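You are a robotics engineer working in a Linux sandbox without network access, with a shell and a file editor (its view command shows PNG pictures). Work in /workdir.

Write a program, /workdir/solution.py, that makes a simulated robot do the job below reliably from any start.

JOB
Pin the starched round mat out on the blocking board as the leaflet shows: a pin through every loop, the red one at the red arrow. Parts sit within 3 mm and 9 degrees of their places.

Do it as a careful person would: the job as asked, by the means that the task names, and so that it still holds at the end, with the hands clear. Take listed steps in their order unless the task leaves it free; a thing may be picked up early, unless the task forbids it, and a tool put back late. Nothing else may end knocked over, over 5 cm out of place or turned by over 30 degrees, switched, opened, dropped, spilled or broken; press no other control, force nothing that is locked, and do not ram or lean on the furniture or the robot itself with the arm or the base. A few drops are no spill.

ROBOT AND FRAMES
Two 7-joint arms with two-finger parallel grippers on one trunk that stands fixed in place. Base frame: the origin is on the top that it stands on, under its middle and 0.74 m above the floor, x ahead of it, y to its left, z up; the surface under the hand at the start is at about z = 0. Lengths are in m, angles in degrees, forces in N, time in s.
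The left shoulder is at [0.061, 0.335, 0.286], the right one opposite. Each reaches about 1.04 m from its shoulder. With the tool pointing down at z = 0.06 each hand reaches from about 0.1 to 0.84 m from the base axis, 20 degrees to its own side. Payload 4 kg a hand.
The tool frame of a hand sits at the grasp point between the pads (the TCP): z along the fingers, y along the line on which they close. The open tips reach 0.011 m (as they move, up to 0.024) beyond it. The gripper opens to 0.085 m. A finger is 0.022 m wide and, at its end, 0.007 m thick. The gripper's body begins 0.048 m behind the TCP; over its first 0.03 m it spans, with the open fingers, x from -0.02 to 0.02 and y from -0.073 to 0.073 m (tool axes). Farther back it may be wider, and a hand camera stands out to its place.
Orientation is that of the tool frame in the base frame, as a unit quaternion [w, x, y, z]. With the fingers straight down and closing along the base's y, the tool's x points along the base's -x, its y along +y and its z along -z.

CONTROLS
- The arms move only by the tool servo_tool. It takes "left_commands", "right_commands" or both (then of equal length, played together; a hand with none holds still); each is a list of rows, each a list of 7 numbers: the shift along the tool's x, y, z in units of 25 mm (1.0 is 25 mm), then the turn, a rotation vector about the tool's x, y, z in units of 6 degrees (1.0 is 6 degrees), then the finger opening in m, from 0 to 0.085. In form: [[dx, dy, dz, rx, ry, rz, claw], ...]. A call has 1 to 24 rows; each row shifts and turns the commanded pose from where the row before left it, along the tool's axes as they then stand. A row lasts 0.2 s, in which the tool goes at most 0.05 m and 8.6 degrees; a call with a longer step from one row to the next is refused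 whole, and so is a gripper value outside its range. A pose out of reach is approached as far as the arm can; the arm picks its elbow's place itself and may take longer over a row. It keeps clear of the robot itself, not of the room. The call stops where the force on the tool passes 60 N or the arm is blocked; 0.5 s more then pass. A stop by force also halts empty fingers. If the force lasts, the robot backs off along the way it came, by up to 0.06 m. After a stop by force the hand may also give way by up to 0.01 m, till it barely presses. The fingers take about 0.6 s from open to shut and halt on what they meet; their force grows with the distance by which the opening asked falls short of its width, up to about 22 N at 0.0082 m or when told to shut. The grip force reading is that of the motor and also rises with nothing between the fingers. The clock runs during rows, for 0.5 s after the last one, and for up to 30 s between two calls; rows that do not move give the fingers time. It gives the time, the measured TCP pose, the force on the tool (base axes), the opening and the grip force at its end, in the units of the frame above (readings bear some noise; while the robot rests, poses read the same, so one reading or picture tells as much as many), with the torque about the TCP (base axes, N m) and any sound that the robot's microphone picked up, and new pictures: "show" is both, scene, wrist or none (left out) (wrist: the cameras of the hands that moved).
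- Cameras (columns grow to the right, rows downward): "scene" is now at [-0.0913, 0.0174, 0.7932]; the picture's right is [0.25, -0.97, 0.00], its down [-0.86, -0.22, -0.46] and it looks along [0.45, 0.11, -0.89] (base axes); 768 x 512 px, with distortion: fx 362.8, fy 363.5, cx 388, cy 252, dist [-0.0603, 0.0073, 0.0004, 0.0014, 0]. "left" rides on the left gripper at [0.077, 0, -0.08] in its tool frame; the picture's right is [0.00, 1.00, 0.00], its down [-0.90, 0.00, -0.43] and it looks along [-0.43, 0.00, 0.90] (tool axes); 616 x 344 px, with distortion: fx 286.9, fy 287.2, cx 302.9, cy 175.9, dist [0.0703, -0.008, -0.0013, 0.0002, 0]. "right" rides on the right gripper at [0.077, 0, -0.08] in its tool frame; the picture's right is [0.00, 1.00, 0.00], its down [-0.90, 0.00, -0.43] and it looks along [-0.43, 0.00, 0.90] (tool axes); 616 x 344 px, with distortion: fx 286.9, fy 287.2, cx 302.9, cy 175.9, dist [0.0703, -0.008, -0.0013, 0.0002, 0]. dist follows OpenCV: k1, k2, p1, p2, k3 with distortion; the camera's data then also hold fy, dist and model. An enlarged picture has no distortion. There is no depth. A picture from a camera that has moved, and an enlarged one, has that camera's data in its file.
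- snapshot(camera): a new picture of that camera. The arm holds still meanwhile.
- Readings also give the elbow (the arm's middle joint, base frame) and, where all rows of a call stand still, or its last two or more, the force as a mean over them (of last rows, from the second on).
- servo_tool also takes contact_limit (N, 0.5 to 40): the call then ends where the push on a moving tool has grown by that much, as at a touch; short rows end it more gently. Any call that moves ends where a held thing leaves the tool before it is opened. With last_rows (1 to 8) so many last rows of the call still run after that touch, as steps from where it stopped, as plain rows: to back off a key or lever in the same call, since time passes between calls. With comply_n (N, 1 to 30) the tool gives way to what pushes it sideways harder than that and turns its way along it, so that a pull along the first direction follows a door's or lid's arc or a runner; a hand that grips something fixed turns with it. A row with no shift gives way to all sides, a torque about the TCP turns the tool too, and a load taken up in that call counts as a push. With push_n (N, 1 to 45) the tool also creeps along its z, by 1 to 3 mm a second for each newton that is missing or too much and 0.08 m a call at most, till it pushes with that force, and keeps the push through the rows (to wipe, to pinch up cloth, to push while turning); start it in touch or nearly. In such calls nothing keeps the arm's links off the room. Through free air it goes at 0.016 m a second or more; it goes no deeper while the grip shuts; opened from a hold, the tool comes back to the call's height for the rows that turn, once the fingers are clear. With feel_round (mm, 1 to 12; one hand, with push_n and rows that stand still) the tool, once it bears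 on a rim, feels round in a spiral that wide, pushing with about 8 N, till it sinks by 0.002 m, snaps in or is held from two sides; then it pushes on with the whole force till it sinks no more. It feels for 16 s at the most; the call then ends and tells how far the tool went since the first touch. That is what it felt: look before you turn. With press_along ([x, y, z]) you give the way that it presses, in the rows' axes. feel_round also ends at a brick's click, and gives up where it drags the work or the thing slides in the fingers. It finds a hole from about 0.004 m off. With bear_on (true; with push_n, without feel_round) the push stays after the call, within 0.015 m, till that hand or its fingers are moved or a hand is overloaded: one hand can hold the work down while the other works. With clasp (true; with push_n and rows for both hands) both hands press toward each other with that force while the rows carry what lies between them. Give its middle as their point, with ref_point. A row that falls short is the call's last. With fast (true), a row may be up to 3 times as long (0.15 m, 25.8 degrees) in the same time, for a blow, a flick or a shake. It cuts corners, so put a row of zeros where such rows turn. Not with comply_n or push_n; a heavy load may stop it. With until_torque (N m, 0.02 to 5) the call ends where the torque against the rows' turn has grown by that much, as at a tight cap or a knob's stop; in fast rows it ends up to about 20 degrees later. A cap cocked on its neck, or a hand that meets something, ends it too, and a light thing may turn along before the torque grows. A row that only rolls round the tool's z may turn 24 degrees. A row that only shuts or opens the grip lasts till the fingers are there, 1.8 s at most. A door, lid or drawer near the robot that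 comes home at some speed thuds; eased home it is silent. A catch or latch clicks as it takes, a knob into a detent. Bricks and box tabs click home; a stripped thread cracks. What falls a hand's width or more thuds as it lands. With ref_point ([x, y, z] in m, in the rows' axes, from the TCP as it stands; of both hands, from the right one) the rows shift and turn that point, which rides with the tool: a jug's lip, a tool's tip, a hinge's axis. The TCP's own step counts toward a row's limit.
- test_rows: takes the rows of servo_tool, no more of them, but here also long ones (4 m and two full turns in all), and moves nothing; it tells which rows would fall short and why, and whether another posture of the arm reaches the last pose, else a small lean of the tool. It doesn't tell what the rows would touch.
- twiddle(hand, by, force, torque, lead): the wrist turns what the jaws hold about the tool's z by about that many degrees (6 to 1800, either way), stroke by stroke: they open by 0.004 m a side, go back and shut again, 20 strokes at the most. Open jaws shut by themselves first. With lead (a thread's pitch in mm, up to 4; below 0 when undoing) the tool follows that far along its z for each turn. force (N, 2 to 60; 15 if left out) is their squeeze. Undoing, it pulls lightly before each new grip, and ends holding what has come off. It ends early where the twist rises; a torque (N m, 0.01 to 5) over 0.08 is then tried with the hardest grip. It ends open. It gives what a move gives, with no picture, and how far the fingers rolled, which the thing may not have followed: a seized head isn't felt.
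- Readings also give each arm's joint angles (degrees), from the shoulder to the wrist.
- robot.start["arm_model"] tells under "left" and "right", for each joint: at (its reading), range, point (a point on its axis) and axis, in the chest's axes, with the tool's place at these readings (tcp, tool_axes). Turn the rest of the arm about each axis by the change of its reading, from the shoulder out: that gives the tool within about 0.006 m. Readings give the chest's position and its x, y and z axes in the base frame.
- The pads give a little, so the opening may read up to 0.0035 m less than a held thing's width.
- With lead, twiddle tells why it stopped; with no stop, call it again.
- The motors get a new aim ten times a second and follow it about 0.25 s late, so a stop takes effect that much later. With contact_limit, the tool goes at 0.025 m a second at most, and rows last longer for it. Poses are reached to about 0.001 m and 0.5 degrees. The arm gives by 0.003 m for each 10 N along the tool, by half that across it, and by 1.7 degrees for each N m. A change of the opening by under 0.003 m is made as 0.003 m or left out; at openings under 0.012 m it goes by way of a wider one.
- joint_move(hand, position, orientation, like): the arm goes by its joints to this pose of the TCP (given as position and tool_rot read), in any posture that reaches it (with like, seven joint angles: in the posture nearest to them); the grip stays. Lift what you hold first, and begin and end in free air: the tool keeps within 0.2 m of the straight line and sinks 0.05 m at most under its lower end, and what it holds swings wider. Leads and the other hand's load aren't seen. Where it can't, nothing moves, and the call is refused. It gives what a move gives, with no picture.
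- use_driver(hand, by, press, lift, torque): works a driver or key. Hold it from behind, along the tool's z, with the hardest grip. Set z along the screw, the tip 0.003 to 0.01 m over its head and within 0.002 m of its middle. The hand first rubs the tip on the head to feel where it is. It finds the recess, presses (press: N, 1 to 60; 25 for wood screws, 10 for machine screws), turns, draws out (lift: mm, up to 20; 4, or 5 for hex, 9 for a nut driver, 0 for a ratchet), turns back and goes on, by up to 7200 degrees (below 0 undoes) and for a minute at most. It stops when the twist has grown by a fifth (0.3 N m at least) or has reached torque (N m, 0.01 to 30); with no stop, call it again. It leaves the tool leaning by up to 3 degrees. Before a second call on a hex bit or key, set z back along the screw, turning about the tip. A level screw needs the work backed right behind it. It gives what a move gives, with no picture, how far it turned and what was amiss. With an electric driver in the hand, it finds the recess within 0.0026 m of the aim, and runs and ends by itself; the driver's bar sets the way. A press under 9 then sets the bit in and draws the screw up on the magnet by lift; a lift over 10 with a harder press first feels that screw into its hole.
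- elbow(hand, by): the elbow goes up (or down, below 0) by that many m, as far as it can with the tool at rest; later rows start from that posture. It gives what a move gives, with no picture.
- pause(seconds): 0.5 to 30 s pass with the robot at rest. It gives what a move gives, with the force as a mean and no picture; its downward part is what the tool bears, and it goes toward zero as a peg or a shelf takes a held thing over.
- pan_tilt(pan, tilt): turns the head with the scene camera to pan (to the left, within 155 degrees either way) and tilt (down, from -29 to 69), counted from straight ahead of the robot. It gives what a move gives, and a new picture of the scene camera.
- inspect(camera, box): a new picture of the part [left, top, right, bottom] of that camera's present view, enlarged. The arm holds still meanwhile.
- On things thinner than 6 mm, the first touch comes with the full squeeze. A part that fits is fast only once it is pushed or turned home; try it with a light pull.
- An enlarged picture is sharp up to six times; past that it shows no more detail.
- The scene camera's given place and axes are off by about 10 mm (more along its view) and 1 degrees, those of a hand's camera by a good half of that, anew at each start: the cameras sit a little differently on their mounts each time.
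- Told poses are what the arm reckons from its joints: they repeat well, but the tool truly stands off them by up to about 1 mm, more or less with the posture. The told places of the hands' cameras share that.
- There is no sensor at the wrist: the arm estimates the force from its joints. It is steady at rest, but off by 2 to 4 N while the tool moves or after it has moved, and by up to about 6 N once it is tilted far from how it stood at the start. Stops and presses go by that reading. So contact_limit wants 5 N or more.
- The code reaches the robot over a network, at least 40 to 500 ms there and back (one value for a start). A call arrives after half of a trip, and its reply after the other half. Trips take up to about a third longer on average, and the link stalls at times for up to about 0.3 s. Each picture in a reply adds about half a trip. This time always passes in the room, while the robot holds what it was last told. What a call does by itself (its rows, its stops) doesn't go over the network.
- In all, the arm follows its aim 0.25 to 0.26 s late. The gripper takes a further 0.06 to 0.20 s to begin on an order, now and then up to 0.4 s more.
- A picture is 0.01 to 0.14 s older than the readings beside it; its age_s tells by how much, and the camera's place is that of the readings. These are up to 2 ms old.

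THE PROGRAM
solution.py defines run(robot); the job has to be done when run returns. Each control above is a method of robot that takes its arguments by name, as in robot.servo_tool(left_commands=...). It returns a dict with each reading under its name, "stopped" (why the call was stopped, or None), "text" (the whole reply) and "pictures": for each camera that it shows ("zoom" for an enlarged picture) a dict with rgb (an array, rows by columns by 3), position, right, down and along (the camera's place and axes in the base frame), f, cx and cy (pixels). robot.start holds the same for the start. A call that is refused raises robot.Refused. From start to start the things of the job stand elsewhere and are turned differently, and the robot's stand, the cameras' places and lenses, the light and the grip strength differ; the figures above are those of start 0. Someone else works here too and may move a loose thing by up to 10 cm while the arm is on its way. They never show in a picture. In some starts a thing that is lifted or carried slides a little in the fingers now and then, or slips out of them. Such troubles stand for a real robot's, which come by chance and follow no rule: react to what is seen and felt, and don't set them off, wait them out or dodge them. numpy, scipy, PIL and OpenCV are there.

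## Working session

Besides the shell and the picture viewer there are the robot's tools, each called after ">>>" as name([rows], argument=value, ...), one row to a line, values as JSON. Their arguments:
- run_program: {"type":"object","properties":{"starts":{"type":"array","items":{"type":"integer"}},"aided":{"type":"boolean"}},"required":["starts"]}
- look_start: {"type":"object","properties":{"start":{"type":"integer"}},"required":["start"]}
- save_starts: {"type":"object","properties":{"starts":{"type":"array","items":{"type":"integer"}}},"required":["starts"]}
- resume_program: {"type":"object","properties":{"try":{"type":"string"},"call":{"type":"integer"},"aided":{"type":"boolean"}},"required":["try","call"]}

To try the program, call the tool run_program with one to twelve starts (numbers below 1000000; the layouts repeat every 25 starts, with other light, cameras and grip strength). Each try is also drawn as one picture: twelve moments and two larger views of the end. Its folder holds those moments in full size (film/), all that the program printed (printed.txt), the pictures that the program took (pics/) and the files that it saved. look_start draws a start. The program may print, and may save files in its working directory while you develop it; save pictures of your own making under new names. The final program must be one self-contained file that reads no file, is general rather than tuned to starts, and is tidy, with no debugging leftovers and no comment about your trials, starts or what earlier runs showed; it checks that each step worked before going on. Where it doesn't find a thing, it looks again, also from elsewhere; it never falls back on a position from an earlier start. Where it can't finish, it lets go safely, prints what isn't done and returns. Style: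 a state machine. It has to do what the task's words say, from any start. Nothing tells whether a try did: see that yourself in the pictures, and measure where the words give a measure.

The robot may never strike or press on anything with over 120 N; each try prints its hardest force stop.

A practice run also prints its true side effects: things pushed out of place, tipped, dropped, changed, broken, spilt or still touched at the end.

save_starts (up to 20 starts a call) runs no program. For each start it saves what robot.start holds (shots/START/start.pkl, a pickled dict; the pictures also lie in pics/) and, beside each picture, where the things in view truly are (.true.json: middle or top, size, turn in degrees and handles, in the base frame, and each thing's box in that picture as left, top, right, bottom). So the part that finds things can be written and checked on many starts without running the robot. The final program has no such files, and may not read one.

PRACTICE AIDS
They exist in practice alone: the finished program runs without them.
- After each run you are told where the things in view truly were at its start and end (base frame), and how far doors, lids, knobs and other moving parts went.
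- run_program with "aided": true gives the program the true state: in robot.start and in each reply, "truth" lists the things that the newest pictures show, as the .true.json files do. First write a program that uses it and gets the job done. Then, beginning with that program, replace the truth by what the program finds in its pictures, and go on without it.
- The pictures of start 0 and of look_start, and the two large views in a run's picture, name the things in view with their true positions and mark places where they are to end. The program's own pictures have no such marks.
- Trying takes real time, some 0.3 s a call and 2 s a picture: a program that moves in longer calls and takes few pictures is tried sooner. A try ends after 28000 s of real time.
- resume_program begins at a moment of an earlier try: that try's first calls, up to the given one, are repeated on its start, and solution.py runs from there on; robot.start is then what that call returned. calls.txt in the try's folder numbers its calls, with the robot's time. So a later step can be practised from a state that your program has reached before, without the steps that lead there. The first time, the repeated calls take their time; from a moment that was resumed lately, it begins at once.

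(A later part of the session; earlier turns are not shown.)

```bash
cd /workdir && cat src/50_parts.py src/55_held.py src/60_world.py
```

```text
# ---------------------------------------------------------------- the mat

def mat_misses(mat, eye, rays):
    """How far rays pass from the outline of the mat's disc and from that of its loops."""
    eye, rays = apply(inverse(mat), eye), rays @ mat[:3, :3]
    slant = rays[:, :2] / rays[:, 2:]
    points = eye[:2] - slant * eye[2]
    disc = length(points) - MAT_RADIUS - MAT_THICK / 2 * abs((unit(points) * slant).sum(1))
    nearest = np.round(bearing(points) * LOOPS / 360).astype(int) % LOOPS
    offsets = points - ring(OUTER_RING)[nearest, :2]
    yarn = YARN_RADIUS * np.hypot(1, (unit(offsets) * slant).sum(1))
    return disc, abs(length(offsets) - LOOP_RADIUS) - yarn


def fit_mat(view, rays, guess, doubt, scales=(0.002, 0.0005), loops=True):
    """Fits the mat to rays along its outline; gives its pose and the share of rays explained."""
    def misses(values):
        disc, loop = mat_misses(guess @ nudge(values), view.eye, rays)
        return np.minimum(disc, loop) if loops else disc

    values = np.zeros(6)
    for scale in scales:
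        values = least_squares(lambda v: np.r_[robust(misses(v) / scale), v / doubt], values,
                               x_scale=[0.01] * 3 + [0.1] * 3, max_nfev=40).x
    return guess @ nudge(values), np.mean(abs(misses(values)) < 0.0008)


def mat_rays(view):
    """Rays along the outer border of the mat's pink rim and loops."""
    pink = view.mask("pink") & ~view.on_leaflet
    _, labels, stats, _ = cv2.connectedComponentsWithStats(pink.astype(np.uint8))
    pixels = view.outline(pink & (stats[labels, cv2.CC_STAT_AREA] > 800))
    inner = cv2.dilate(opened(view.mask("brown"), 9), np.ones((15, 15)))
    column, row = np.round(pixels).astype(int).T
    return view.rays(thinned(pixels[inner[row, column] == 0], 900))


def find_mat(view, near):
    """The mat's pose (middle of its thickness, x through a loop), however it lies, or None."""
    rays = mat_rays(view)
    if len(rays) < 200:
        return None
    doubt, found = np.array([0.1, 0.1, 0.1, 0.3, 0.3, 1]), []
    for tilt in [np.zeros(3), *(0.25 * heading(np.arange(4) * 90.0))]:
        disc, _ = fit_mat(view, rays, nudge(np.r_[near, tilt]), doubt * [1, 1, 1, 0.03, 0.03, 1],
                          (0.01, 0.002), loops=False)
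        turned = [disc @ pose(turn("z", yaw), 0) for yaw in range(-18, 18)]
        guess = min(turned, key=lambda mat: np.minimum(
            abs(np.minimum(*mat_misses(mat, view.eye, rays))), 0.004).sum())
        found.append(fit_mat(view, rays, guess, doubt))
        if found[-1][1] > 0.9:
            break
    mat, share = max(found, key=lambda entry: entry[1])
    for level in np.array([0, BOARD_TOP, STAND_TOP]) + MAT_THICK / 2:
        if abs(apply(mat, ring(OUTER_RING))[:, 2] - level).max() < 0.004:
            mat, share = fit_mat(view, rays, level_pose(mat[:3, 3], bearing(mat[:3, 0]), level),
                                 doubt * [1, 1, 1e-5, 1e-5, 1e-5, 1])
    return mat if share > 0.6 else None


def mat_error(mat, board):
    """The largest distance from a loop to its hole."""
    loops = apply(inverse(board) @ mat, ring(OUTER_RING)) - MAT_THICK / 2 * UP
    return length(loops[:, None] - ring(OUTER_RING)).min(1).max()


# ---------------------------------------------------------------- the pins

# The head as three convex parts, each a list of circles: (place toward the tip, radius) in mm.
HEAD_PARTS = ([(10.5, 7), (8.4, 7), (6.4, 6)], [(6.5, 6), (-5.3, 6)],
              [(-5.2, 6), (-7.8, 7), (-10.5, 6.3)])


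def across(axis):
    """Two unit vectors at right angles to an axis and to each other."""
    first = unit(np.cross(axis, np.eye(3)[np.argmin(abs(axis))]))
    return np.array([first, np.cross(axis, first)])


def head_hulls(view, pin):
    """The outlines in the picture of the three parts of a pin's head."""
    circle = heading(np.arange(0, 360, 12))[:, :2] @ across(pin.axis)
    hulls = []
    for part in HEAD_PARTS:
        place, radius = 0.001 * np.array(part).T[..., None, None]
        pixels = view.project((pin.head + place * pin.axis + radius * circle).reshape(-1, 3))
        hulls.append(pixels[cv2.convexHull(pixels.astype(np.float32), returnPoints=False)[:, 0]])
    return hulls


def head_misses(view, pin, pixels):
    """How far (m) pixels lie outside the outline of a pin's head."""
    found = []
    for hull in head_hulls(view, pin):
        normals = unit((np.roll(hull, -1, 0) - hull)[:, ::-1] * [1, -1])
        found.append((pixels @ normals.T - (hull * normals).sum(1)).max(1))
    return np.min(found, 0) * view.pixel_size(pin.head)


def head_area(view, pin, margin=0.0):
    """A mask of the part of the picture that a pin's head covers."""
    area = np.zeros(view.hue.shape, np.uint8)
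    if view.pixel_size(pin.head) * view.focal[0] > 0.03:
        for hull in head_hulls(view, pin):
            corners = np.round(hull).astype(np.int32)
            cv2.fillConvexPoly(area, corners, 1)
            cv2.polylines(area, [corners], True, 1, int(2 * margin / view.pixel_size(pin.head)) + 1)
    return area > 0


def pin_mask(view, colour, near):
    """Where the picture has a pin's colour, without highlights and thin fringes."""
    mask = opened(view.mask(colour), 3)
    lines, _ = cv2.findContours(mask, cv2.RETR_LIST, cv2.CHAIN_APPROX_SIMPLE)
    pixel = view.pixel_size(near)
    for line in lines:
        if cv2.contourArea(line) * pixel ** 2 < 1e-4:
            cv2.drawContours(mask, [line], 0, 1, cv2.FILLED)
    solid = cv2.dilate(opened(mask, 0.005 / pixel), np.ones((int(0.003 / pixel) | 1,) * 2))
    return (mask & solid) > 0


def fit_pin(sightings, guess, height_doubt, tilt_doubt):
    """Fits a head to outlines, given as (view, pixels); gives the pin and how well it fits."""
    upright = abs(guess.axis[2]) > 0.9
    aside = across(guess.axis)[0] if upright else unit(np.cross(UP, guess.axis))
    swings = np.array([aside, np.cross(guess.axis, aside)])
    doubt = np.array([0.02, 0.02, height_doubt, tilt_doubt if upright else 1, tilt_doubt])

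    def trial(values):
        return Pin(guess.colour, guess.head + values[:3], unit(guess.axis + values[3:] @ swings))

    values = np.zeros(5)
    for reach, scale in ((0.005, 0.0015), (0.0015, 0.0003)):
        near = [(view, thinned(pixels[abs(head_misses(view, trial(values), pixels)) < reach], 90))
                for view, pixels in sightings]
        values = least_squares(lambda v: np.concatenate(
            [robust(head_misses(view, trial(v), pixels) / scale) for view, pixels in near]
            + [v / doubt]), values, x_scale=[0.001] * 3 + [0.1] * 2, max_nfev=20).x
    pin = trial(values)
    return pin, min(outline_share(view, pin, pixels) for view, pixels in sightings)


def outline_share(view, pin, pixels):
    """The share of the way round a pin's head along which the pixels follow its outline."""
    slack = max(0.00035, view.pixel_size(pin.head))
    close = pixels[abs(head_misses(view, pin, pixels)) < slack]
    return len(np.unique(bearing(close - view.project(pin.head)) // 6)) / 60


def shaft_contrast(view, pin):
    """How clearly a shaft shows where this pin would have it."""
    aside = unit(np.cross(pin.axis, pin.head - view.eye))
    line = pin.head + np.linspace(0.014, 0.023, 12)[:, None] * pin.axis
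    steps = [length((view.sample(view.logs, line + side * 0.0011 * aside)
                     - view.sample(view.logs, line + side * 0.003 * aside)).mean(0))
             for side in (-1, 1)]
    return min(min(steps) + 0.15 * max(steps), 0.4) * view.sees(line).mean()


def guess_pins(view, colour, blob, support):
    """The lying and the upright pin that cover a patch of colour best."""
    pixels = thinned(np.argwhere(blob)[:, ::-1], 400)
    middle = pixels.mean(0)
    lying = support(view.on_level(middle, 0.027)) + HEAD_RADIUS
    guesses = []
    for height, axes in ((lying, heading(np.arange(0, 180, 15.0))), (HEAD_IN_BLOCK, [-UP])):
        found = []
        for axis in axes:
            corners = np.concatenate(head_hulls(view, Pin(colour, view.on_level(middle, height),
                                                          axis))) - middle
            ways = heading(np.arange(0, 360, 15.0))[:, :2]
            extents = (corners @ ways.T).max(0)
            rim = ways * (extents / np.maximum(ways @ ways.T, 1e-3)).min(1)[:, None]
            inner, outer = [cv2.remap(blob.astype(np.float32),
                                      (pixels[:, None] + scale * rim).astype(np.float32), None,
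                                      cv2.INTER_LINEAR).mean(1) for scale in (0.78, 1.15)]
            scores = inner - 0.5 * outer
            found.append((scores.max(), view.on_level(pixels[np.argmax(scores)], height), axis))
        guesses.append(Pin(colour, *max(found, key=lambda entry: entry[0])[1:]))
    return guesses


def resting_pin(view, colour, blob, support):
    """The pin, lying flat or standing in a hole, that a patch of colour shows, and its fit."""
    sightings = [(view, view.outline(blob))]
    lying, upright = guess_pins(view, colour, blob, support)
    either_way = [fit_pin(sightings, Pin(colour, lying.head, way * lying.axis), 1e-4, 0.004)
                  for way in (1, -1)]
    best = max(either_way, key=lambda fit: fit[1] + 2 * shaft_contrast(view, fit[0]))
    return max(best, fit_pin(sightings, upright, 3e-4, 0.03), key=lambda fit: fit[1])


def pin_from_two_views(views, colour, near):
    """The pose of a pin that lies in any way at all, and how well it fits."""
    sightings, normal, moment = [], np.zeros((3, 3)), np.zeros(3)
    for view in views:
        mask = pin_mask(view, colour, near).astype(np.uint8)
        count, labels, _, middles = cv2.connectedComponentsWithStats(mask)
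        if count < 2:
            return None, 0
        label = 1 + np.argmin(length(middles[1:] - view.project(near)))
        sightings.append((view, view.outline(labels == label)))
        ray = view.rays(middles[label])
        normal += np.eye(3) - np.outer(ray, ray)
        moment += view.eye - ray * (ray @ view.eye)
    head = np.linalg.solve(normal + 1e-4 * np.eye(3), moment + 1e-4 * near)
    axes = [UP, -UP] + [unit(heading(yaw) + rise * UP)
                        for yaw in range(0, 360, 60) for rise in (-0.6, 0.6)]
    return max((fit_pin(sightings, Pin(colour, head, axis), 0.02, 1) for axis in axes),
               key=lambda fit: fit[1] + max(shaft_contrast(view, fit[0]) for view in views) / 2)


def find_pins(view, world):
    """The loose pins in a picture; their axes too where it is close enough to tell."""
    middle = view.on_level(view.size / 2, 0.01)
    u, v = np.meshgrid(*map(np.arange, view.size))
    x, y, _ = np.moveaxis(apply(inverse(world.board), view.on_level(np.stack([u, v], -1),
                                                                    BOARD_TOP)), -1, 0)
    arrow = (x < BOARD_SIDE / 2 + 0.002) & (abs(y) < 1.25 * (x - BOARD_SIDE / 2 + 0.018))
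    excluded = view.on_leaflet | arrow & view.mask("red")
    for pin in world.placed_pins():
        excluded |= head_area(view, pin, 0.003)
    pins = []
    for colour in ("red", "blue"):
        mask = pin_mask(view, colour, middle) & ~excluded
        count, labels = cv2.connectedComponents(mask.astype(np.uint8))
        for label in range(1, count):
            pins += pins_in_patch(view, colour, labels == label, world.support)
    return [pin for pin in pins
            if all(pin.head @ outward < distance for outward, distance in world.walls)]


def pins_in_patch(view, colour, blob, support):
    pins = []
    for _ in range(3):
        pixels = np.argwhere(blob)[:, ::-1]
        if len(pixels) < 12:
            break
        raised = support(view.on_level(pixels.mean(0), 0.03)) > 0
        pin = Pin(colour, view.on_level(pixels.mean(0), 0.031 if raised else HEAD_RADIUS))
        pixel = view.pixel_size(pin.head)
        if not 6e-5 < len(pixels) * pixel ** 2 < 1.3e-3:
            break
        if pixel < 0.0005:
            fitted, share = resting_pin(view, colour, blob, support)
            pin = fitted if share > 0.62 else pin
        pins.append(pin)
        if pin.axis is None:
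            break
        blob = opened(blob & ~head_area(view, pin), 0.003 / pixel) > 0
    return pins


# Straight stretches of a pin's outline: their two ends as (place toward the tip, 0, radius) in mm.
FLANKS = {"waist": ((-5, 0, 6), (6, 0, 6)), "shaft": ((19, 0, 2), (23, 0, 2)),
          "tip": ((24.5, 0, 1.65), (27, 0, 0.7))}


def edge_scores(view, heads, axes, parts):
    """How clearly a picture shows the edges that pins with these heads and axes would have."""
    way = view.eye - heads
    aside = unit(np.cross(axes, way))
    frames = np.stack([axes, np.cross(aside, axes), aside], -2) / 1000
    step, scores = 1500 * view.pixel_size(heads[0]), []

    def contrast(first, second):
        """Compares two rows of points, given in mm along the pin, toward the camera and aside."""
        a, b = [view.sample(view.logs, heads[:, None] + row @ frames, cv2.BORDER_REPLICATE)
                for row in (first, second)]
        return length((a - b).mean(1))

    for part, side in itertools.product(FLANKS.keys() & parts, (-1, 1)):
        line = np.linspace(*FLANKS[part], 6) * [1, 0, side]
        scores.append(contrast(line + step * UP, line - step * UP))
    if "ends" in parts:
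        arc = heading(np.linspace(-50, 50, 8))[:, [2, 0, 1]]
        rise = (unit(way + HEAD_HALF * axes) * -axes).sum(-1)[:, None, None]
        down = step * (np.sqrt(1 - rise ** 2) * [1, 0, 0] + rise * [0, 1, 0])
        foot, near = 7 * arc + [10.5, 0, 0], 6.3 * arc - [10.5, 0, 0]
        far = np.where(rise > 0, near * [1, -1, 1], near)
        inset = (far - near) * step / np.maximum(11 * rise, 2 * step)
        scores += [contrast(half + down, half - down) for half in (foot[:3], foot[-3:])]
        scores += [contrast(near + down, near + inset) + contrast(far - inset, far - down)] * 2
    return np.log1p(np.array(scores) / 0.15).mean(0)


def match_edges(view, pin, parts, aside=0, rise=0, depth=0, skew=0, swing=0):
    """The best of a pin's variants and its score, by the edges of the parts that are named.

    As the camera sees it, the pin is shifted aside, up and away, its head alone is shifted aside
    (all in mm), and it is swung toward the camera (degrees).
    """
    sight = unit(pin.head - view.eye)
    side = unit(np.cross(pin.axis, sight))
    aside, rise, depth, skew, swing = np.reshape(
        np.meshgrid(aside, rise, depth, skew, np.radians(swing)), (5, -1, 1))
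    heads = pin.head + ((aside + skew) * side + rise * np.cross(side, sight) + depth * sight) / 1000
    axes = unit(np.cos(swing) * pin.axis + np.sin(swing) * np.cross(side, pin.axis)
                - skew / 22 * side)
    scores = edge_scores(view, heads, axes, parts)
    return Pin(pin.colour, heads[scores.argmax()], axes[scores.argmax()]), scores.max()


def steps(half, step):
    return np.arange(-half, half + step / 2, step)


def fit_held_pin(view, tool, held):
    """The held pin in the tool frame: as it was unless it has clearly slid; None if unclear."""
    guess, _ = match_edges(view, held.moved(tool), ["shaft"], aside=steps(2, 0.05))
    fits = []
    for rise, depth, swing in ((1.2, 1.5, 2), (9, 7.5, 30)):
        pin, _ = match_edges(view, guess, ["ends", "tip"], rise=steps(rise, 0.3),
                             depth=steps(depth, 1.5), swing=steps(swing, 2))
        pin, _ = match_edges(view, pin, ["ends"], rise=steps(0.3, 0.1), skew=steps(1.5, 0.25))
        fits.append(match_edges(view, pin, ["ends", "tip"], rise=steps(0.3, 0.075),
                                depth=steps(1, 0.25), swing=steps(1.5, 0.5)))
    (_, unmoved), (pin, slid) = fits
    if max(unmoved, slid) < 1.3:
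        return None
    return held if slid < unmoved + 0.2 else pin.moved(inverse(tool))


def standing_height(view, seated):
    """How far a pin stands above its seat in a hole; None if no pin stands there."""
    pin, score = match_edges(view, seated, ["ends", "waist"], aside=steps(2, 0.2),
                             rise=steps(7, 0.2) + 4.5, skew=steps(1, 1), swing=steps(3, 3))
    ray = unit(pin.head - view.eye)
    height = view.eye[2] + ray[2] * length((seated.head - view.eye)[:2]) / length(ray[:2])
    return height - seated.head[2] if score > 1.5 else None


def top_shows(view, pin):
    """Whether a picture from above has a standing pin's colour where its head should be."""
    return view.sample(view.mask(pin.colour), pin.head + 0.008 * UP + ring(0.004)).mean() > 0.55
# ---------------------------------------------------------------- what the arm must avoid

class World:
    """What is known about the room and the things of the job."""

    def __init__(self):
        self.walls, self.leaflet, self.block, self.stand = [], None, None, None
        self.board, self.mat = None, None
        self.loose = []
        self.placed = {}
        self.trunk, self.other_arm, self.bare_table = None, None, None
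        self.neighbour = -2.0

    def hole(self, index):
        return apply(self.board, ring(OUTER_RING)[index])

    def placed_pins(self):
        return [Pin(colour, at_height(self.hole(index), HEAD_IN_BOARD), -UP)
                for index, colour in self.placed.items()]

    def mat_miss(self):
        """How far the mat is from its place; two pins leave it no room to turn."""
        if len(self.placed) > 1:
            return length((self.mat - self.board)[:2, 3])
        return mat_error(self.mat, self.board)

    def move_board(self, board):
        """Notes a new pose of the board, and of the mat if that lies on it."""
        if self.mat is not None and mat_error(self.mat, self.board) < 0.05:
            self.mat = board @ inverse(self.board) @ self.mat
        self.board = board

    def note_pins(self, view):
        """Brings the list of loose pins up to date with a picture; returns those seen in it."""
        unmatched, seen = list(self.loose), []
        for found in find_pins(view, self):
            ray = unit(found.head - view.eye)
            misses = {pin: length(np.cross(pin.head - view.eye, ray))
                      for pin in unmatched if pin.colour == found.colour}
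            pin = min(misses, key=misses.get, default=None)
            if pin is None or misses[pin] > 0.014:
                pin = found
            else:
                unmatched.remove(pin)
                whole = view.sees(found.head + ring(0.014)).all()
                if found.axis is not None or whole and (pin.axis is None or misses[pin] > 0.005):
                    pin.head, pin.axis = found.head, found.axis
            seen.append(pin)
        self.loose = seen + [pin for pin in unmatched
                             if not view.sees(pin.head + ring(0.008)).all()
                             or pin.axis is not None
                             and view.sample(view.mask(pin.colour), pin.head) > 0.5
                             and all(length(pin.head - other.head) > 0.011 for other in seen)]
        return seen

    def room_distance(self, points):
        """Distance to the walls, their rail, the next workplace, the leaflet and the robot."""
        found = [segment_distance(points, *self.trunk) - 0.07]
        found += [distance - 0.006 - points @ outward for outward, distance in self.walls]
        (ahead, far), (aside, side) = self.walls
        found.append(outside(side - 0.085 - points @ aside, points @ ahead - (far - 0.69),
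                             abs(points[..., 2] - 0.4) - 0.06))
        found += [outside(points @ aside - self.neighbour, far - depth - points @ ahead,
                          points[..., 2] - top) for depth, top in ((0.24, LEAFLET_TOP), (0.7, 0.12))]
        local = apply(inverse(self.leaflet), points)
        found.append(outside(local @ LEAFLET_FACE, abs(local[..., 1]) - LEAFLET_WIDTH / 2,
                             local[..., 2] - LEAFLET_TOP) - 0.003)
        centres, radii = self.other_arm[:, :3], self.other_arm[:, 3]
        squares = ((points ** 2).sum(-1)[..., None] - 2 * points @ centres.T
                   + (centres ** 2).sum(-1))
        found.append((np.sqrt(np.maximum(squares, 0)) - radii).min(-1) - 0.03)
        return np.min(found, 0)

    def things_distance(self, points, ignore=()):
        """Distance to the things on the table, leaving out those named in ignore."""
        found = [slab_distance(points, self.board, (BOARD_SIDE, BOARD_SIDE))
                 + ("board" in ignore)]
        if self.block is not None:
            found.append(slab_distance(points, self.block, BLOCK_SIZE))
        if self.stand is not None:
            found.append(outside(length((points - self.stand)[..., :2]) - STAND_RADIUS,
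                                 points[..., 2] - STAND_TOP))
        if self.mat is not None and "mat" not in ignore:
            local = apply(inverse(self.mat), points)
            found.append(outside(length(local[..., :2]) - OUTER_RING - LOOP_RADIUS,
                                 local[..., 2] - MAT_THICK / 2))
        for pin in self.loose + self.placed_pins():
            if pin in ignore:
                continue
            if pin.axis is None:
                found.append(length(points - pin.head) - 0.014)
                continue
            found.append(segment_distance(points, pin.head - 0.006 * pin.axis,
                                          pin.head + 0.006 * pin.axis) - 0.0082)
            found.append(segment_distance(points, pin.head, pin.tip) - SHAFT_RADIUS)
        return np.min(found, 0)

    def clearance(self, tools, opening, ignore=(), load=None):
        """Free room round the hand at these tool poses; load is points that the hand carries."""
        pads = finger_points(opening)
        spheres = np.r_[np.c_[pads, np.zeros(len(pads))], hand_spheres(opening)]
        if load is not None:
            spheres = np.r_[spheres, load]
        points = spheres[:, :3] @ np.swapaxes(tools[..., :3, :3], -1, -2) + tools[..., None, :3, 3]
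        table = points[..., 2] + (np.arange(len(spheres)) < len(pads)) + (spheres[:, 2] > -0.01)
        nearest = np.min([table, self.room_distance(points),
                          self.things_distance(points, ignore)], 0)
        return (nearest - spheres[:, 3]).min(-1)

    def support(self, point, mat=True):
        """The height of the surface under a point."""
        heights = [0.0]
        if slab_distance(at_height(point, 0), self.board, (BOARD_SIDE, BOARD_SIDE)) < 0:
            heights.append(BOARD_TOP)
        if self.block is not None and slab_distance(at_height(point, 0), self.block,
                                                    BLOCK_SIZE) < 0:
            heights.append(BLOCK_TOP)
        if mat and self.mat is not None and length((point - self.mat[:3, 3])[:2]) < MAT_RADIUS:
            heights.append(self.mat[2, 3] + MAT_THICK / 2)
        return max(heights)
```

```bash
cd /workdir && cat src/70_arm.py src/75_plans.py
```

```text
# ---------------------------------------------------------------- driving the robot

ROW_TIME, CARRYING_SPEED = 0.2, 0.055


class Rig:
    """The robot with its newest readings, its two arms and its calibrated cameras."""

    def __init__(self, robot, world):
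        self.robot, self.world, self.readings = robot, world, dict(robot.start)
        chest = pose(np.array(self.readings["chest axes"]).T, self.readings["chest position"])
        self.shapes = {hand: Kinematics(robot.start["arm_model"][hand], chest)
                       for hand in ("left", "right")}
        self.lenses = dict(robot.start["pictures"])
        self.corrections = {camera: np.eye(4) for camera in self.lenses}
        self.mounts = {hand: inverse(self.tool(hand)) @ camera_pose(self.lenses[hand])
                       for hand in self.shapes}
        self.finders = {camera: View(picture, np.eye(4)) for camera, picture in self.lenses.items()}

    def call(self, control, **arguments):
        try:
            reply = getattr(self.robot, control)(**arguments)
        except self.robot.Refused as refusal:
            raise Refusal(f"{control} was refused: {refusal}") from refusal
        self.readings.update(reply)
        return reply

    def tool(self, hand):
        w, x, y, z = self.readings[f"{hand}_tool_rot"]
        return pose(Rotation.from_quat([x, y, z, w]).as_matrix(), self.readings[f"{hand}_position"])

    def joints(self, hand):
        return np.array(self.readings[f"{hand}_joint angles"], float)

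    def gap(self, hand):
        return self.readings[f"{hand}_finger_gap"]

    def spheres(self, hand):
        return self.shapes[hand].spheres(self.joints(hand), self.gap(hand))

    def view(self, camera, picture):
        heads = [[(*(pin.head + z * UP), 0.009) for z in (-0.007, 0, 0.007)]
                 for pin in self.world.placed_pins()]
        spheres = np.concatenate([self.spheres(hand) for hand in self.shapes] + heads)
        spheres = spheres[length(spheres[:, :3] - picture["position"]) > 0.05]
        return View(picture, self.corrections[camera], spheres, self.world.leaflet)

    def snapshot(self, camera):
        return self.view(camera, self.call("snapshot", camera=camera)["pictures"][camera])

    def turn_head(self, pan, tilt):
        picture = self.call("pan_tilt", pan=pan, tilt=tilt)["pictures"]["scene"]
        self.finders["scene"] = View(picture, np.eye(4))
        return self.view("scene", picture)

    def close_up(self, camera, points, margin):
        """An enlarged picture that holds these points with a margin (m) round them."""
        finder, points = self.finders[camera], np.atleast_2d(points)
        told = finder.told if camera == "scene" else self.tool(camera) @ self.mounts[camera]
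        finder.frame = told @ self.corrections[camera]
        pixels = finder.project(points)
        extent = np.ptp(pixels, axis=0) + 2 * margin / abs(finder.pixel_size(points.mean(0)))
        size = finder.size * np.clip((extent / finder.size).max(), 1 / 6, 0.95)
        corner = np.clip((pixels.max(0) + pixels.min(0) - size) / 2, 0, finder.size - size)
        box = [int(value) for value in np.r_[corner, corner + size]]
        return self.view(camera, self.call("inspect", camera=camera, box=box)["pictures"]["zoom"])


class Arm:
    """Moves one arm: by its joints through free air, and in straight lines near the work."""

    def __init__(self, rig, hand, world):
        self.rig, self.hand, self.world, self.shape = rig, hand, world, rig.shapes[hand]
        self.aim = self.tool
        self.opening = min(self.gap, 0.085)
        self.load = None
        self.random = np.random.default_rng(0)

    @property
    def tool(self):
        return self.rig.tool(self.hand)

    @property
    def joints(self):
        return self.rig.joints(self.hand)

    @property
    def gap(self):
        return self.rig.gap(self.hand)

    def limb_clearance(self, joints):
        """Free room round the upper arm and forearm, and between the hand and the arm's foot."""
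        limbs = self.shape.limb_points(joints)
        room = np.minimum(self.world.room_distance(limbs), limbs[..., 2] - 0.05).min(-1) - 0.07
        hand, tools = hand_spheres(0.03), self.shape.tool(joints)
        centres = hand[:, :3] @ np.swapaxes(tools[..., :3, :3], -1, -2) + tools[..., None, :3, 3]
        foot = segment_distance(centres, at_height(self.shape.points[0], 0), self.shape.shoulder)
        return np.minimum(room, (foot - hand[:, 3]).min(-1) - 0.055)

    def clearance(self, joints):
        tools = self.shape.tool(joints)
        tips = tools[..., 2, 3] + (FINGER_TIP + PIN_TIP * (self.load is not None)) * tools[..., 2, 2]
        return np.min([self.world.clearance(tools, self.gap, load=self.load), tips - FINGER_HALF,
                       self.limb_clearance(joints) + 0.01], 0)

    def postures(self, targets, origin=None):
        """Postures for the first pose that lead on through the others, as (cost, joints)."""
        first = self.shape.postures(targets[0])
        if not len(first):
            return []
        origin = self.joints if origin is None else origin
        joints, good, margin, room = first, True, np.inf, np.inf
        for target in targets:
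            previous = joints
            joints, reached = self.shape.refine(joints, target, 4)
            margin = np.minimum(margin, self.shape.margin(joints))
            room = np.minimum(room, self.limb_clearance(joints))
            good = good & reached & (abs(joints - previous).max(-1) < 50)
        wrist_flips = (first[:, 5] * origin[5] < 0) & (self.load is not None)
        costs = (abs(first - origin) @ [2, 2, 2, 2, 1, 1, 0.7] / 600 + (first[:, 2] / 90) ** 2
                 + np.exp(-margin / 8) * 2 + np.exp(-np.maximum(room, 0) / 0.02)
                 + 0.6 * np.exp(-(joints[:, 5] / 15) ** 2) + 0.6 * wrist_flips)
        good = good & (margin > 3) & (room > 0)
        return sorted(zip(costs[good], first[good]), key=lambda entry: entry[0])

    def passable(self, a, b, ends):
        """Whether the straight way between two postures keeps clear of everything.

        Near the ends of the whole way, given as (place, room), it may be as tight as there.
        """
        count = int(abs(b - a).max() / 2) + 5
        joints = a + np.linspace(0, 1, count)[:, None] * (b - a)
        tools = self.shape.tool(joints)
        wanted = np.min([room - 0.002 + 0.1 * length(tools[:, :3, 3] - place)
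                         for place, room in ends], 0)
        return ((self.clearance(joints) > np.minimum(wanted, 0.02)).all()
                and (tools[:, 2, 2] < 0.1).all() and self.shape.margin(b) > 3)

    def route(self, goal):
        """Postures to pass on the way to a goal posture, at most 45 degrees apart, or None."""
        start = self.joints
        nodes = [start, goal]
        ends = [(self.shape.tool(end)[:3, 3], self.clearance(end)) for end in nodes]
        for batch in range(5):
            if batch == 1:
                nodes += [self.raised(end, lift) for end in nodes for lift in (0.03, 0.07, 0.13)]
            elif batch > 1:
                shares = self.random.uniform(0.1, 0.9, (40, 1))
                spread = self.random.normal(0, 9 * batch, (40, 7)) * [1, 0.7, 0.7, 0.7, 1, 1, 1]
                trials = start + shares * (goal - start) + spread
                nodes += list(trials[self.clearance(trials) > 0.03][:10])
            corners = self.shortest_way(nodes, ends)
            if corners:
                way = [start]
                for corner in corners:
                    count = int(abs(corner - way[-1]).max() / 45) + 1
                    way += list(np.linspace(way[-1], corner, count + 1)[1:])
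                return (way if self.load is None else self.lowered(way, ends))[1:]
        return None

    def raised(self, joints, lift):
        return self.shape.refine([joints], shifted(self.shape.tool(joints), lift * UP))[0][0]

    def shortest_way(self, nodes, ends):
        """The shortest passable chain from the first node to the second, or None."""
        places = self.shape.tool(np.array(nodes))[:, :3, 3]

        def span(i, j):
            return abs(nodes[i] - nodes[j]).max() + 200 * length(places[i] - places[j]) + 5

        pending, reached = [(0, 0, [0])], set()
        while pending:
            pending.sort(reverse=True)
            _, cost, chain = pending.pop()
            last = chain[-1]
            if last in reached or last and not self.passable(nodes[chain[-2]], nodes[last], ends):
                continue
            if last == 1:
                return [nodes[i] for i in chain[1:]]
            reached.add(last)
            pending += [(cost + span(last, i) + (i != 1) * span(i, 1), cost + span(last, i),
                         chain + [i]) for i in range(len(nodes)) if i not in reached]
        return None

    def lowered(self, way, ends):
        """The same way as low as there is room for, so that a load has little way to fall."""
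        lowest = min(place[2] for place, _ in ends)
        for i in range(1, len(way) - 1):
            for lift in np.arange(lowest - self.shape.tool(way[i])[2, 3], 0, 0.015):
                trial = self.raised(way[i], lift)
                if (abs(trial - way[i]).max() < 30 and self.passable(way[i - 1], trial, ends)
                        and self.passable(trial, way[i + 1], ends)):
                    way[i] = trial
                    break
        return way

    def travel(self, target, then=()):
        """Goes through free air to a pose, in a posture from which the poses in then follow.

        Returns False if there is no way that is free and that the robot accepts.
        """
        step = self.joint_step if self.load is None else self.carrying_step
        for _, goal in self.postures([target, *then])[:5]:
            way = self.route(goal)
            if way:
                with contextlib.suppress(Refusal):
                    for joints in way[:-1]:
                        step(self.shape.tool(joints), joints)
                    step(target, goal)
                    return True
        return False

    def carrying_step(self, target, joints):
        """Takes the same way as joint_step, but gently."""
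        start = self.joints
        way = np.linspace(start, joints, 11)
        if abs(way[:, 5]).min() > 15:
            tools = self.shape.tool(way) @ pose(np.eye(3), self.load[0, :3])
            distance, angle = 10 * np.max(list(map(pose_gap, tools, tools[1:])), 0)
            count = int(max(distance / (ROW_TIME * CARRYING_SPEED), angle / 6)) + 1
            self.follow([*self.shape.tool(np.linspace(start, joints, count + 1))[1:-1], target])
            if abs(self.joints - joints).max() < 12:
                return
        self.joint_step(target, joints)

    def joint_step(self, target, joints):
        x, y, z, w = Rotation.from_matrix(target[:3, :3]).as_quat().tolist()
        reply = self.rig.call("joint_move", hand=self.hand, position=target[:3, 3].tolist(),
                              orientation=[w, x, y, z], like=joints.tolist())
        self.settle(target, reply)
        if reply["stopped"]:
            raise Setback(reply["stopped"])

    def settle(self, target, reply):
        """Keeps track of the commanded pose, which is what further rows start from."""
        distance, angle = pose_gap(target, self.tool)
        self.aim = self.tool if reply["stopped"] or distance > 0.004 or angle > 2 else target

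    def glide(self, target, speed=0.1, touch=None):
        """Goes straight to a pose. With touch (N), a touch ends it, and it returns False."""
        distance, angle = pose_gap(self.aim, target)
        count = int(max(distance / (ROW_TIME * speed), angle / (50 * speed), angle / 8)) + 1
        return self.follow([blend(self.aim, target, (step + 1) / count) for step in range(count)],
                           touch)

    def follow(self, poses, touch=None):
        """Passes through poses, one for each row of the servo."""
        options = {"contact_limit": touch} if touch else {}
        for first in range(0, len(poses), 24):
            stretch, rows = poses[first:first + 24], []
            for before, after in zip([self.aim, *stretch], stretch):
                step = inverse(before) @ after
                swing = Rotation.from_matrix(step[:3, :3]).as_rotvec(degrees=True)
                rows.append(np.r_[step[:3, 3] / 0.025, swing / 6, self.opening].tolist())
            reply = self.rig.call("servo_tool", **{f"{self.hand}_commands": rows}, **options)
            self.settle(stretch[-1], reply)
            if reply["stopped"] and touch:
                return False
            if reply["stopped"] or pose_gap(stretch[-1], self.tool)[0] > 0.004:
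                raise Setback(reply["stopped"] or "the hand fell short of its aim")
        return True

    def grip(self, opening):
        """Opens or shuts the fingers, and returns the gap that is left between them."""
        self.opening = float(opening)
        rows = [[0, 0, 0, 0, 0, 0, self.opening]] * 3
        self.rig.call("servo_tool", **{f"{self.hand}_commands": rows})
        return self.gap


# ---------------------------------------------------------------- choosing grips and places

SIDE_OPENING, LOOP_OPENING = 0.026, 0.032
SETTING_LEANS = (50, 55, 45)
DETOUR = 6
APPROACH, LIFT = 0.04, 0.04


@dataclass
class Grip:
    """A way to take a pin: the tool's pose, the opening before and the gap once it is held."""
    tool: np.ndarray
    opening: float
    width: float
    cost: float


def backed(tool, distance):
    """A tool pose drawn back along its fingers."""
    return shifted(tool, -distance * tool[:3, 2])


def held_angle(held):
    """The angle of a held pin from the fingers' direction toward the camera's side."""
    return np.degrees(np.arctan2(held.axis[0], held.axis[2]))


def ready_to_set(held):
    """Whether a held pin can be stood upright and reaches far enough past the fingers."""
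    return abs(held.axis[1]) < 0.1 and 8 < held_angle(held) < 50 and free_shaft(held) > 0.012


def free_shaft(held):
    """How far the tip of a held pin reaches past the fingers."""
    return ((held.tip - finger_points(2 * HEAD_RADIUS)) @ held.axis).min()


@functools.cache
def pad_chord(lean):
    """The middle and the half length of the line along which the pads meet a lying pin's axis."""
    pads = grid(np.zeros(3), FINGER_HALF, 0.0002)[..., [0, 2, 1]] + (FINGER_TIP - FINGER_HALF) * UP
    heights = pads @ hand_rotation(0, lean)[2]
    chord = pads[abs(heights - heights.min() - (HEAD_RADIUS - 0.0012)) < 0.00011]
    return chord.mean(0), length(chord - chord.mean(0)).max()


def setting_grip(pin, lean):
    """The grip on a lying pin after which the hand can stand it upright."""
    tool = pose_through(hand_rotation(bearing(pin.axis), lean), pad_chord(lean)[0],
                        pin.head - 0.0025 * pin.axis)
    return Grip(tool, SIDE_OPENING, 2 * HEAD_RADIUS, 0.1 * SETTING_LEANS.index(lean))


def grips_across(pin, lean, flip):
    """Tool poses that take a lying pin's head by its sides, as (pose, width, cost)."""
    point, half = pad_chord(lean)
    for offset, roll in itertools.product(np.arange(-3, 4) * 0.0047, (0, 12, -12)):
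        if HEAD_HALF + half - abs(offset) > 0.006 and not (roll and lean > 20):
            rotation = (Rotation.from_rotvec(roll * pin.axis, degrees=True).as_matrix()
                        @ hand_rotation(bearing(pin.axis) + flip, lean))
            middle = pin.head + offset * pin.axis + 0.00025 * abs(roll) * UP
            yield (pose_through(rotation, point, middle), 2 * HEAD_RADIUS,
                   (offset / 0.011) ** 2 + abs(roll) / 6)


def grips_along(pin, lean, flip):
    """Tool poses that take a lying pin by its ends, or its head by the rims beside the shaft."""
    point, _ = pad_chord(lean)
    azimuth = bearing(pin.axis) + 90 + flip
    middle = (pin.head - HEAD_HALF * pin.axis + pin.tip) / 2
    for offset, skew in itertools.product((0, 0.0035, -0.0035, 0.007, -0.007), (0, 12, -12)):
        tool = pose_through(hand_rotation(azimuth + skew, lean), point - 0.001 * UP,
                            middle + offset * heading(azimuth + skew))
        x, _, z = apply(inverse(tool), pin.tip)
        if min(FINGER_HALF - abs(x), WIDE_FINGER_TIP - z) > 0.003:
            yield (tool, PIN_TIP + HEAD_HALF,
                   1.2 + 60 * abs(offset) + abs(skew) / 12 + 0.02 * abs(lean))
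    for side in (-1, 1) if lean == 0 else ():
        aim = pin.head + side * (FINGER_HALF + 0.0035) * heading(azimuth)
        yield pose_through(hand_rotation(azimuth, lean), point, aim), 2 * HEAD_HALF, 3.2


def pin_grips(pin):
    """Every way to take a pin, whether or not there is room for it."""
    leans, yaw, width = (0, 15, -15, 30, -30, 42, 55), bearing(pin.axis), 2 * HEAD_RADIUS
    grips = []
    if pin.axis[2] < -0.95:
        holds = [(pose_through(hand_rotation(azimuth, lean), 0.02 * UP, pin.head), width,
                  0.02 * abs(lean + 32))
                 for azimuth in range(0, 360, 15) for lean in (-32, -22, -14)]
    elif abs(pin.axis[2]) > 0.3:
        holds = [(pose_through(hand_rotation(azimuth, lean), pad_chord(lean)[0], pin.head), width,
                  -0.05 * lean * (pin.axis[2] > 0.7))
                 for azimuth in (range(0, 360, 30) if pin.axis[2] > 0.95 else (yaw, yaw + 180))
                 for lean in leans]
    else:
        grips = [setting_grip(pin, lean) for lean in SETTING_LEANS]
        holds = [(tool, width, cost + 0.012 * abs(lean))
                 for kind, lean, flip in itertools.product((grips_across, grips_along), leans,
                                                           (0, 180))
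                 for tool, width, cost in kind(pin, lean, flip)]
    return grips + [Grip(tool, width + spare, width, cost + 0.7 * (spare < 0.01))
                    for tool, width, cost in holds for spare in (0.012, 0.006)]


def grip_path(tool):
    """The poses of a grip: before it, at it, and lifted."""
    return [backed(tool, APPROACH), backed(tool, APPROACH / 2), backed(tool, APPROACH / 5), tool,
            shifted(tool, LIFT / 3 * UP), shifted(tool, LIFT * UP)]


def crowding(room):
    """What it costs to work with so little free room."""
    room = np.maximum(room, 0)
    return 2.5 * np.exp(-room / 0.004) + 9 * np.exp(-room / 0.001)


def path_cost(arm, path, opening, ignore=(), origin=None):
    """The cost of a short run of tool poses and the posture for it; None if it is blocked."""
    rooms = arm.world.clearance(np.array(path), opening, ignore)
    postures = arm.postures(path, origin) if rooms.min() > 0 and rooms[0] > 0.003 else []
    return (postures[0][0] + crowding(rooms.min()), postures[0][1]) if postures else None


def ranked(options):
    return [option for _, option in sorted(options, key=lambda entry: entry[0])]


def usable_grips(arm, pin, hole):
    """The grips on a pin for which there is room, the best first; retries vary the order."""
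    settable, candidates, options = {}, [], []
    for grip in pin_grips(pin):
        room, held = arm.world.clearance(grip.tool, grip.opening, [pin]), pin.moved(inverse(grip.tool))
        if room <= 0:
            continue
        angle = round(held_angle(held)) if ready_to_set(held) else None
        if angle is not None and angle not in settable:
            settable[angle] = bool(setting_azimuths(arm, held, hole, 30))
        cost = grip.cost + DETOUR * (not settable.get(angle)) + (pin.tries - 1) * arm.random.uniform()
        candidates.append((cost + crowding(room), (cost, room, grip)))
    for cost, room, grip in ranked(candidates):
        if len(options) >= 5 and cost + crowding(room) > min(total for total, _ in options):
            break
        found = path_cost(arm, grip_path(grip.tool), grip.opening, [pin])
        if found:
            options.append((cost + found[0], grip))
    return ranked(options)


def laying_pose(held, pin):
    """The tool pose that lays a held pin on the table where the given pin lies."""
    level = np.clip(np.copysign(90, held_angle(held)) - held_angle(held), -35, 57)
    lean = level if abs(held.axis[1]) < 0.5 else 0
    azimuth = bearing(pin.axis) - bearing(hand_rotation(0, lean) @ held.axis)
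    tool = pose_through(hand_rotation(azimuth, lean), held.head, pin.head)
    laid = held.moved(tool)
    lowest = min(apply(tool, finger_points(0.014))[:, 2].min(), laid.tip[2],
                 laid.head[2] - HEAD_RADIUS - HEAD_HALF * abs(laid.axis[2]))
    return shifted(tool, (0.0005 - lowest) * UP)


def laying_places(arm, held, hole):
    """Tool poses that lay a held pin where it can be taken for setting, the best first."""
    world, spots = arm.world, arm.world.bare_table + HEAD_RADIUS * UP
    room = np.minimum(world.things_distance(spots), world.room_distance(spots) - 0.02)
    costs = (8 * length(spots - arm.tool[:3, 3]) + 5 * length(spots - hole)
             - 30 * np.minimum(room, 0.055)
             - 20 * np.minimum(length((spots - arm.shape.shoulder)[:, :2]), 0.27))
    options = []
    for index in np.argsort(costs + 100 * (room < 0.028))[:np.sum(room >= 0.028)]:
        if options and costs[index] + 1.2 > min(cost for cost, _ in options) and len(options) > 5:
            break
        pins = [Pin(held.colour, spots[index], axis) for axis in heading(np.arange(0, 360, 20.0))]
        takings = np.array([grip_path(setting_grip(pin, min(SETTING_LEANS)).tool) for pin in pins])
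        free = ((world.clearance(takings[:, [0, 3]], SIDE_OPENING + 0.01).min(1) > 0.004)
                & (world.things_distance(np.array([pin.tip for pin in pins])) > 0.01))
        for pin, taking in itertools.compress(zip(pins, takings), free):
            tool = laying_pose(held, pin)
            first = path_cost(arm, [shifted(tool, LIFT * UP), tool], arm.gap + 0.018)
            second = first and path_cost(arm, taking, SIDE_OPENING, origin=first[1])
            if second:
                options.append((costs[index] + first[0] + second[0], tool))
    return ranked(options)


def setting_pose(held, azimuth, target):
    """The tool pose that holds a pin upright with its tip at the target."""
    return pose_through(hand_rotation(azimuth, -held_angle(held)), held.tip, target)


def setting_depth(held):
    """How deep the tip can go before the fingers or the head would touch the mat."""
    return min(free_shaft(held), PIN_TIP - HEAD_HALF) - MAT_THICK - 0.0012


def setting_path(held, azimuth, hole):
    """The poses of setting a pin: in sight of the hole, over it, in it, and drawn back."""
    sight, over, deep = [setting_pose(held, azimuth, hole + height * UP - back * heading(azimuth))
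                         for height, back in ((0.038, 0.04), (0.03, 0), (-setting_depth(held), 0))]
    return [sight, over, deep, backed(deep, APPROACH)]


def setting_azimuths(arm, held, hole, step=10):
    """The sides from which the hand can set a held pin in a hole, the best first."""
    options = []
    for azimuth in range(0, 360, step):
        found = path_cost(arm, setting_path(held, azimuth, hole), SIDE_OPENING + 0.006,
                          ("mat", "board"))
        if found:
            options.append((found[0], azimuth))
    return ranked(options)


def pressing_path(tool):
    return [backed(tool, APPROACH), backed(tool, APPROACH / 4)]


def pressing_poses(arm, seated):
    """Tool poses that bring the shut fingertips onto a seated pin's head, the best first."""
    tools = [pose_through(hand_rotation(azimuth, 0), FINGER_TIP * UP, seated.head + HEAD_HALF * UP)
             for azimuth in range(0, 360, 20)]
    costs = [path_cost(arm, pressing_path(tool), 0) for tool in tools]
    return ranked([(found[0], tool) for found, tool in zip(costs, tools) if found])


def mat_rim(mat):
    """Spheres round the mat's rim."""
    points = apply(mat, OUTER_RING * heading(np.arange(0, 360, 12.0)))
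    return np.c_[points, np.full(len(points), 0.009)]


def mat_carries(arm):
    """Ways to carry the mat by a loop, the best first, as (tool in the mat's frame, turn)."""
    world, options = arm.world, []
    mat = world.mat
    for index, flip in itertools.product(range(LOOPS), (0, 180)):
        outward = heading(index * 360 / LOOPS)
        loop = apply(mat, OUTER_RING * outward)
        floor = max(world.support(point, mat=False) for point in loop + ring(0.025))
        below = np.clip(loop[2] - floor - 0.0004, 0.001, 0.0045)
        grip = pose_through(hand_rotation(bearing(outward) + flip, 0), FINGER_TIP * UP,
                            (MAT_RADIUS + 0.002 + FINGER_HALF) * outward - below * UP)
        for yaw in range(0, 360, 360 // LOOPS):
            goal = mat_goal(world.board, yaw)
            if pose_gap(mat, goal)[1] > (18 if world.placed else 60):
                continue
            height = carry_height(world)
            ends = [level_pose(end[:3, 3], bearing(end[:3, 0]), height) for end in (mat, goal)]
            way = [blend(*ends, share) for share in np.linspace(0, 1, 5)]
            rim = np.array([mat_rim(frame)[:, :3] for frame in way])
            room = np.minimum(world.room_distance(rim),
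                              length((rim - arm.shape.shoulder)[..., :2]) - 0.055).min(1)
            path = [backed(mat @ grip, APPROACH)] + [frame @ grip for frame in [mat, *way, goal]]
            found = (room.min() > min(0.02, room[0], room[-1]) - 0.002
                     and path_cost(arm, path, LOOP_OPENING, ("mat", "board")))
            if found:
                options.append((found[0] + pose_gap(mat, goal)[1] / 100 - 300 * below, (grip, yaw)))
    return ranked(options)


def mat_goal(board, yaw):
    return board @ pose(turn("z", yaw), MAT_THICK / 2 * UP)


def carry_height(world):
    """The mat is only nudged if it already lies flat on the board, else lifted over everything."""
    loops = apply(inverse(world.board) @ world.mat, ring(OUTER_RING))
    flat = abs(loops[:, 2] - MAT_THICK / 2).max() < 0.001
    nudged = world.placed or flat and length(loops.mean(0)) < 0.03
    return BOARD_TOP + MAT_THICK / 2 if nudged else STAND_TOP + 0.025
```

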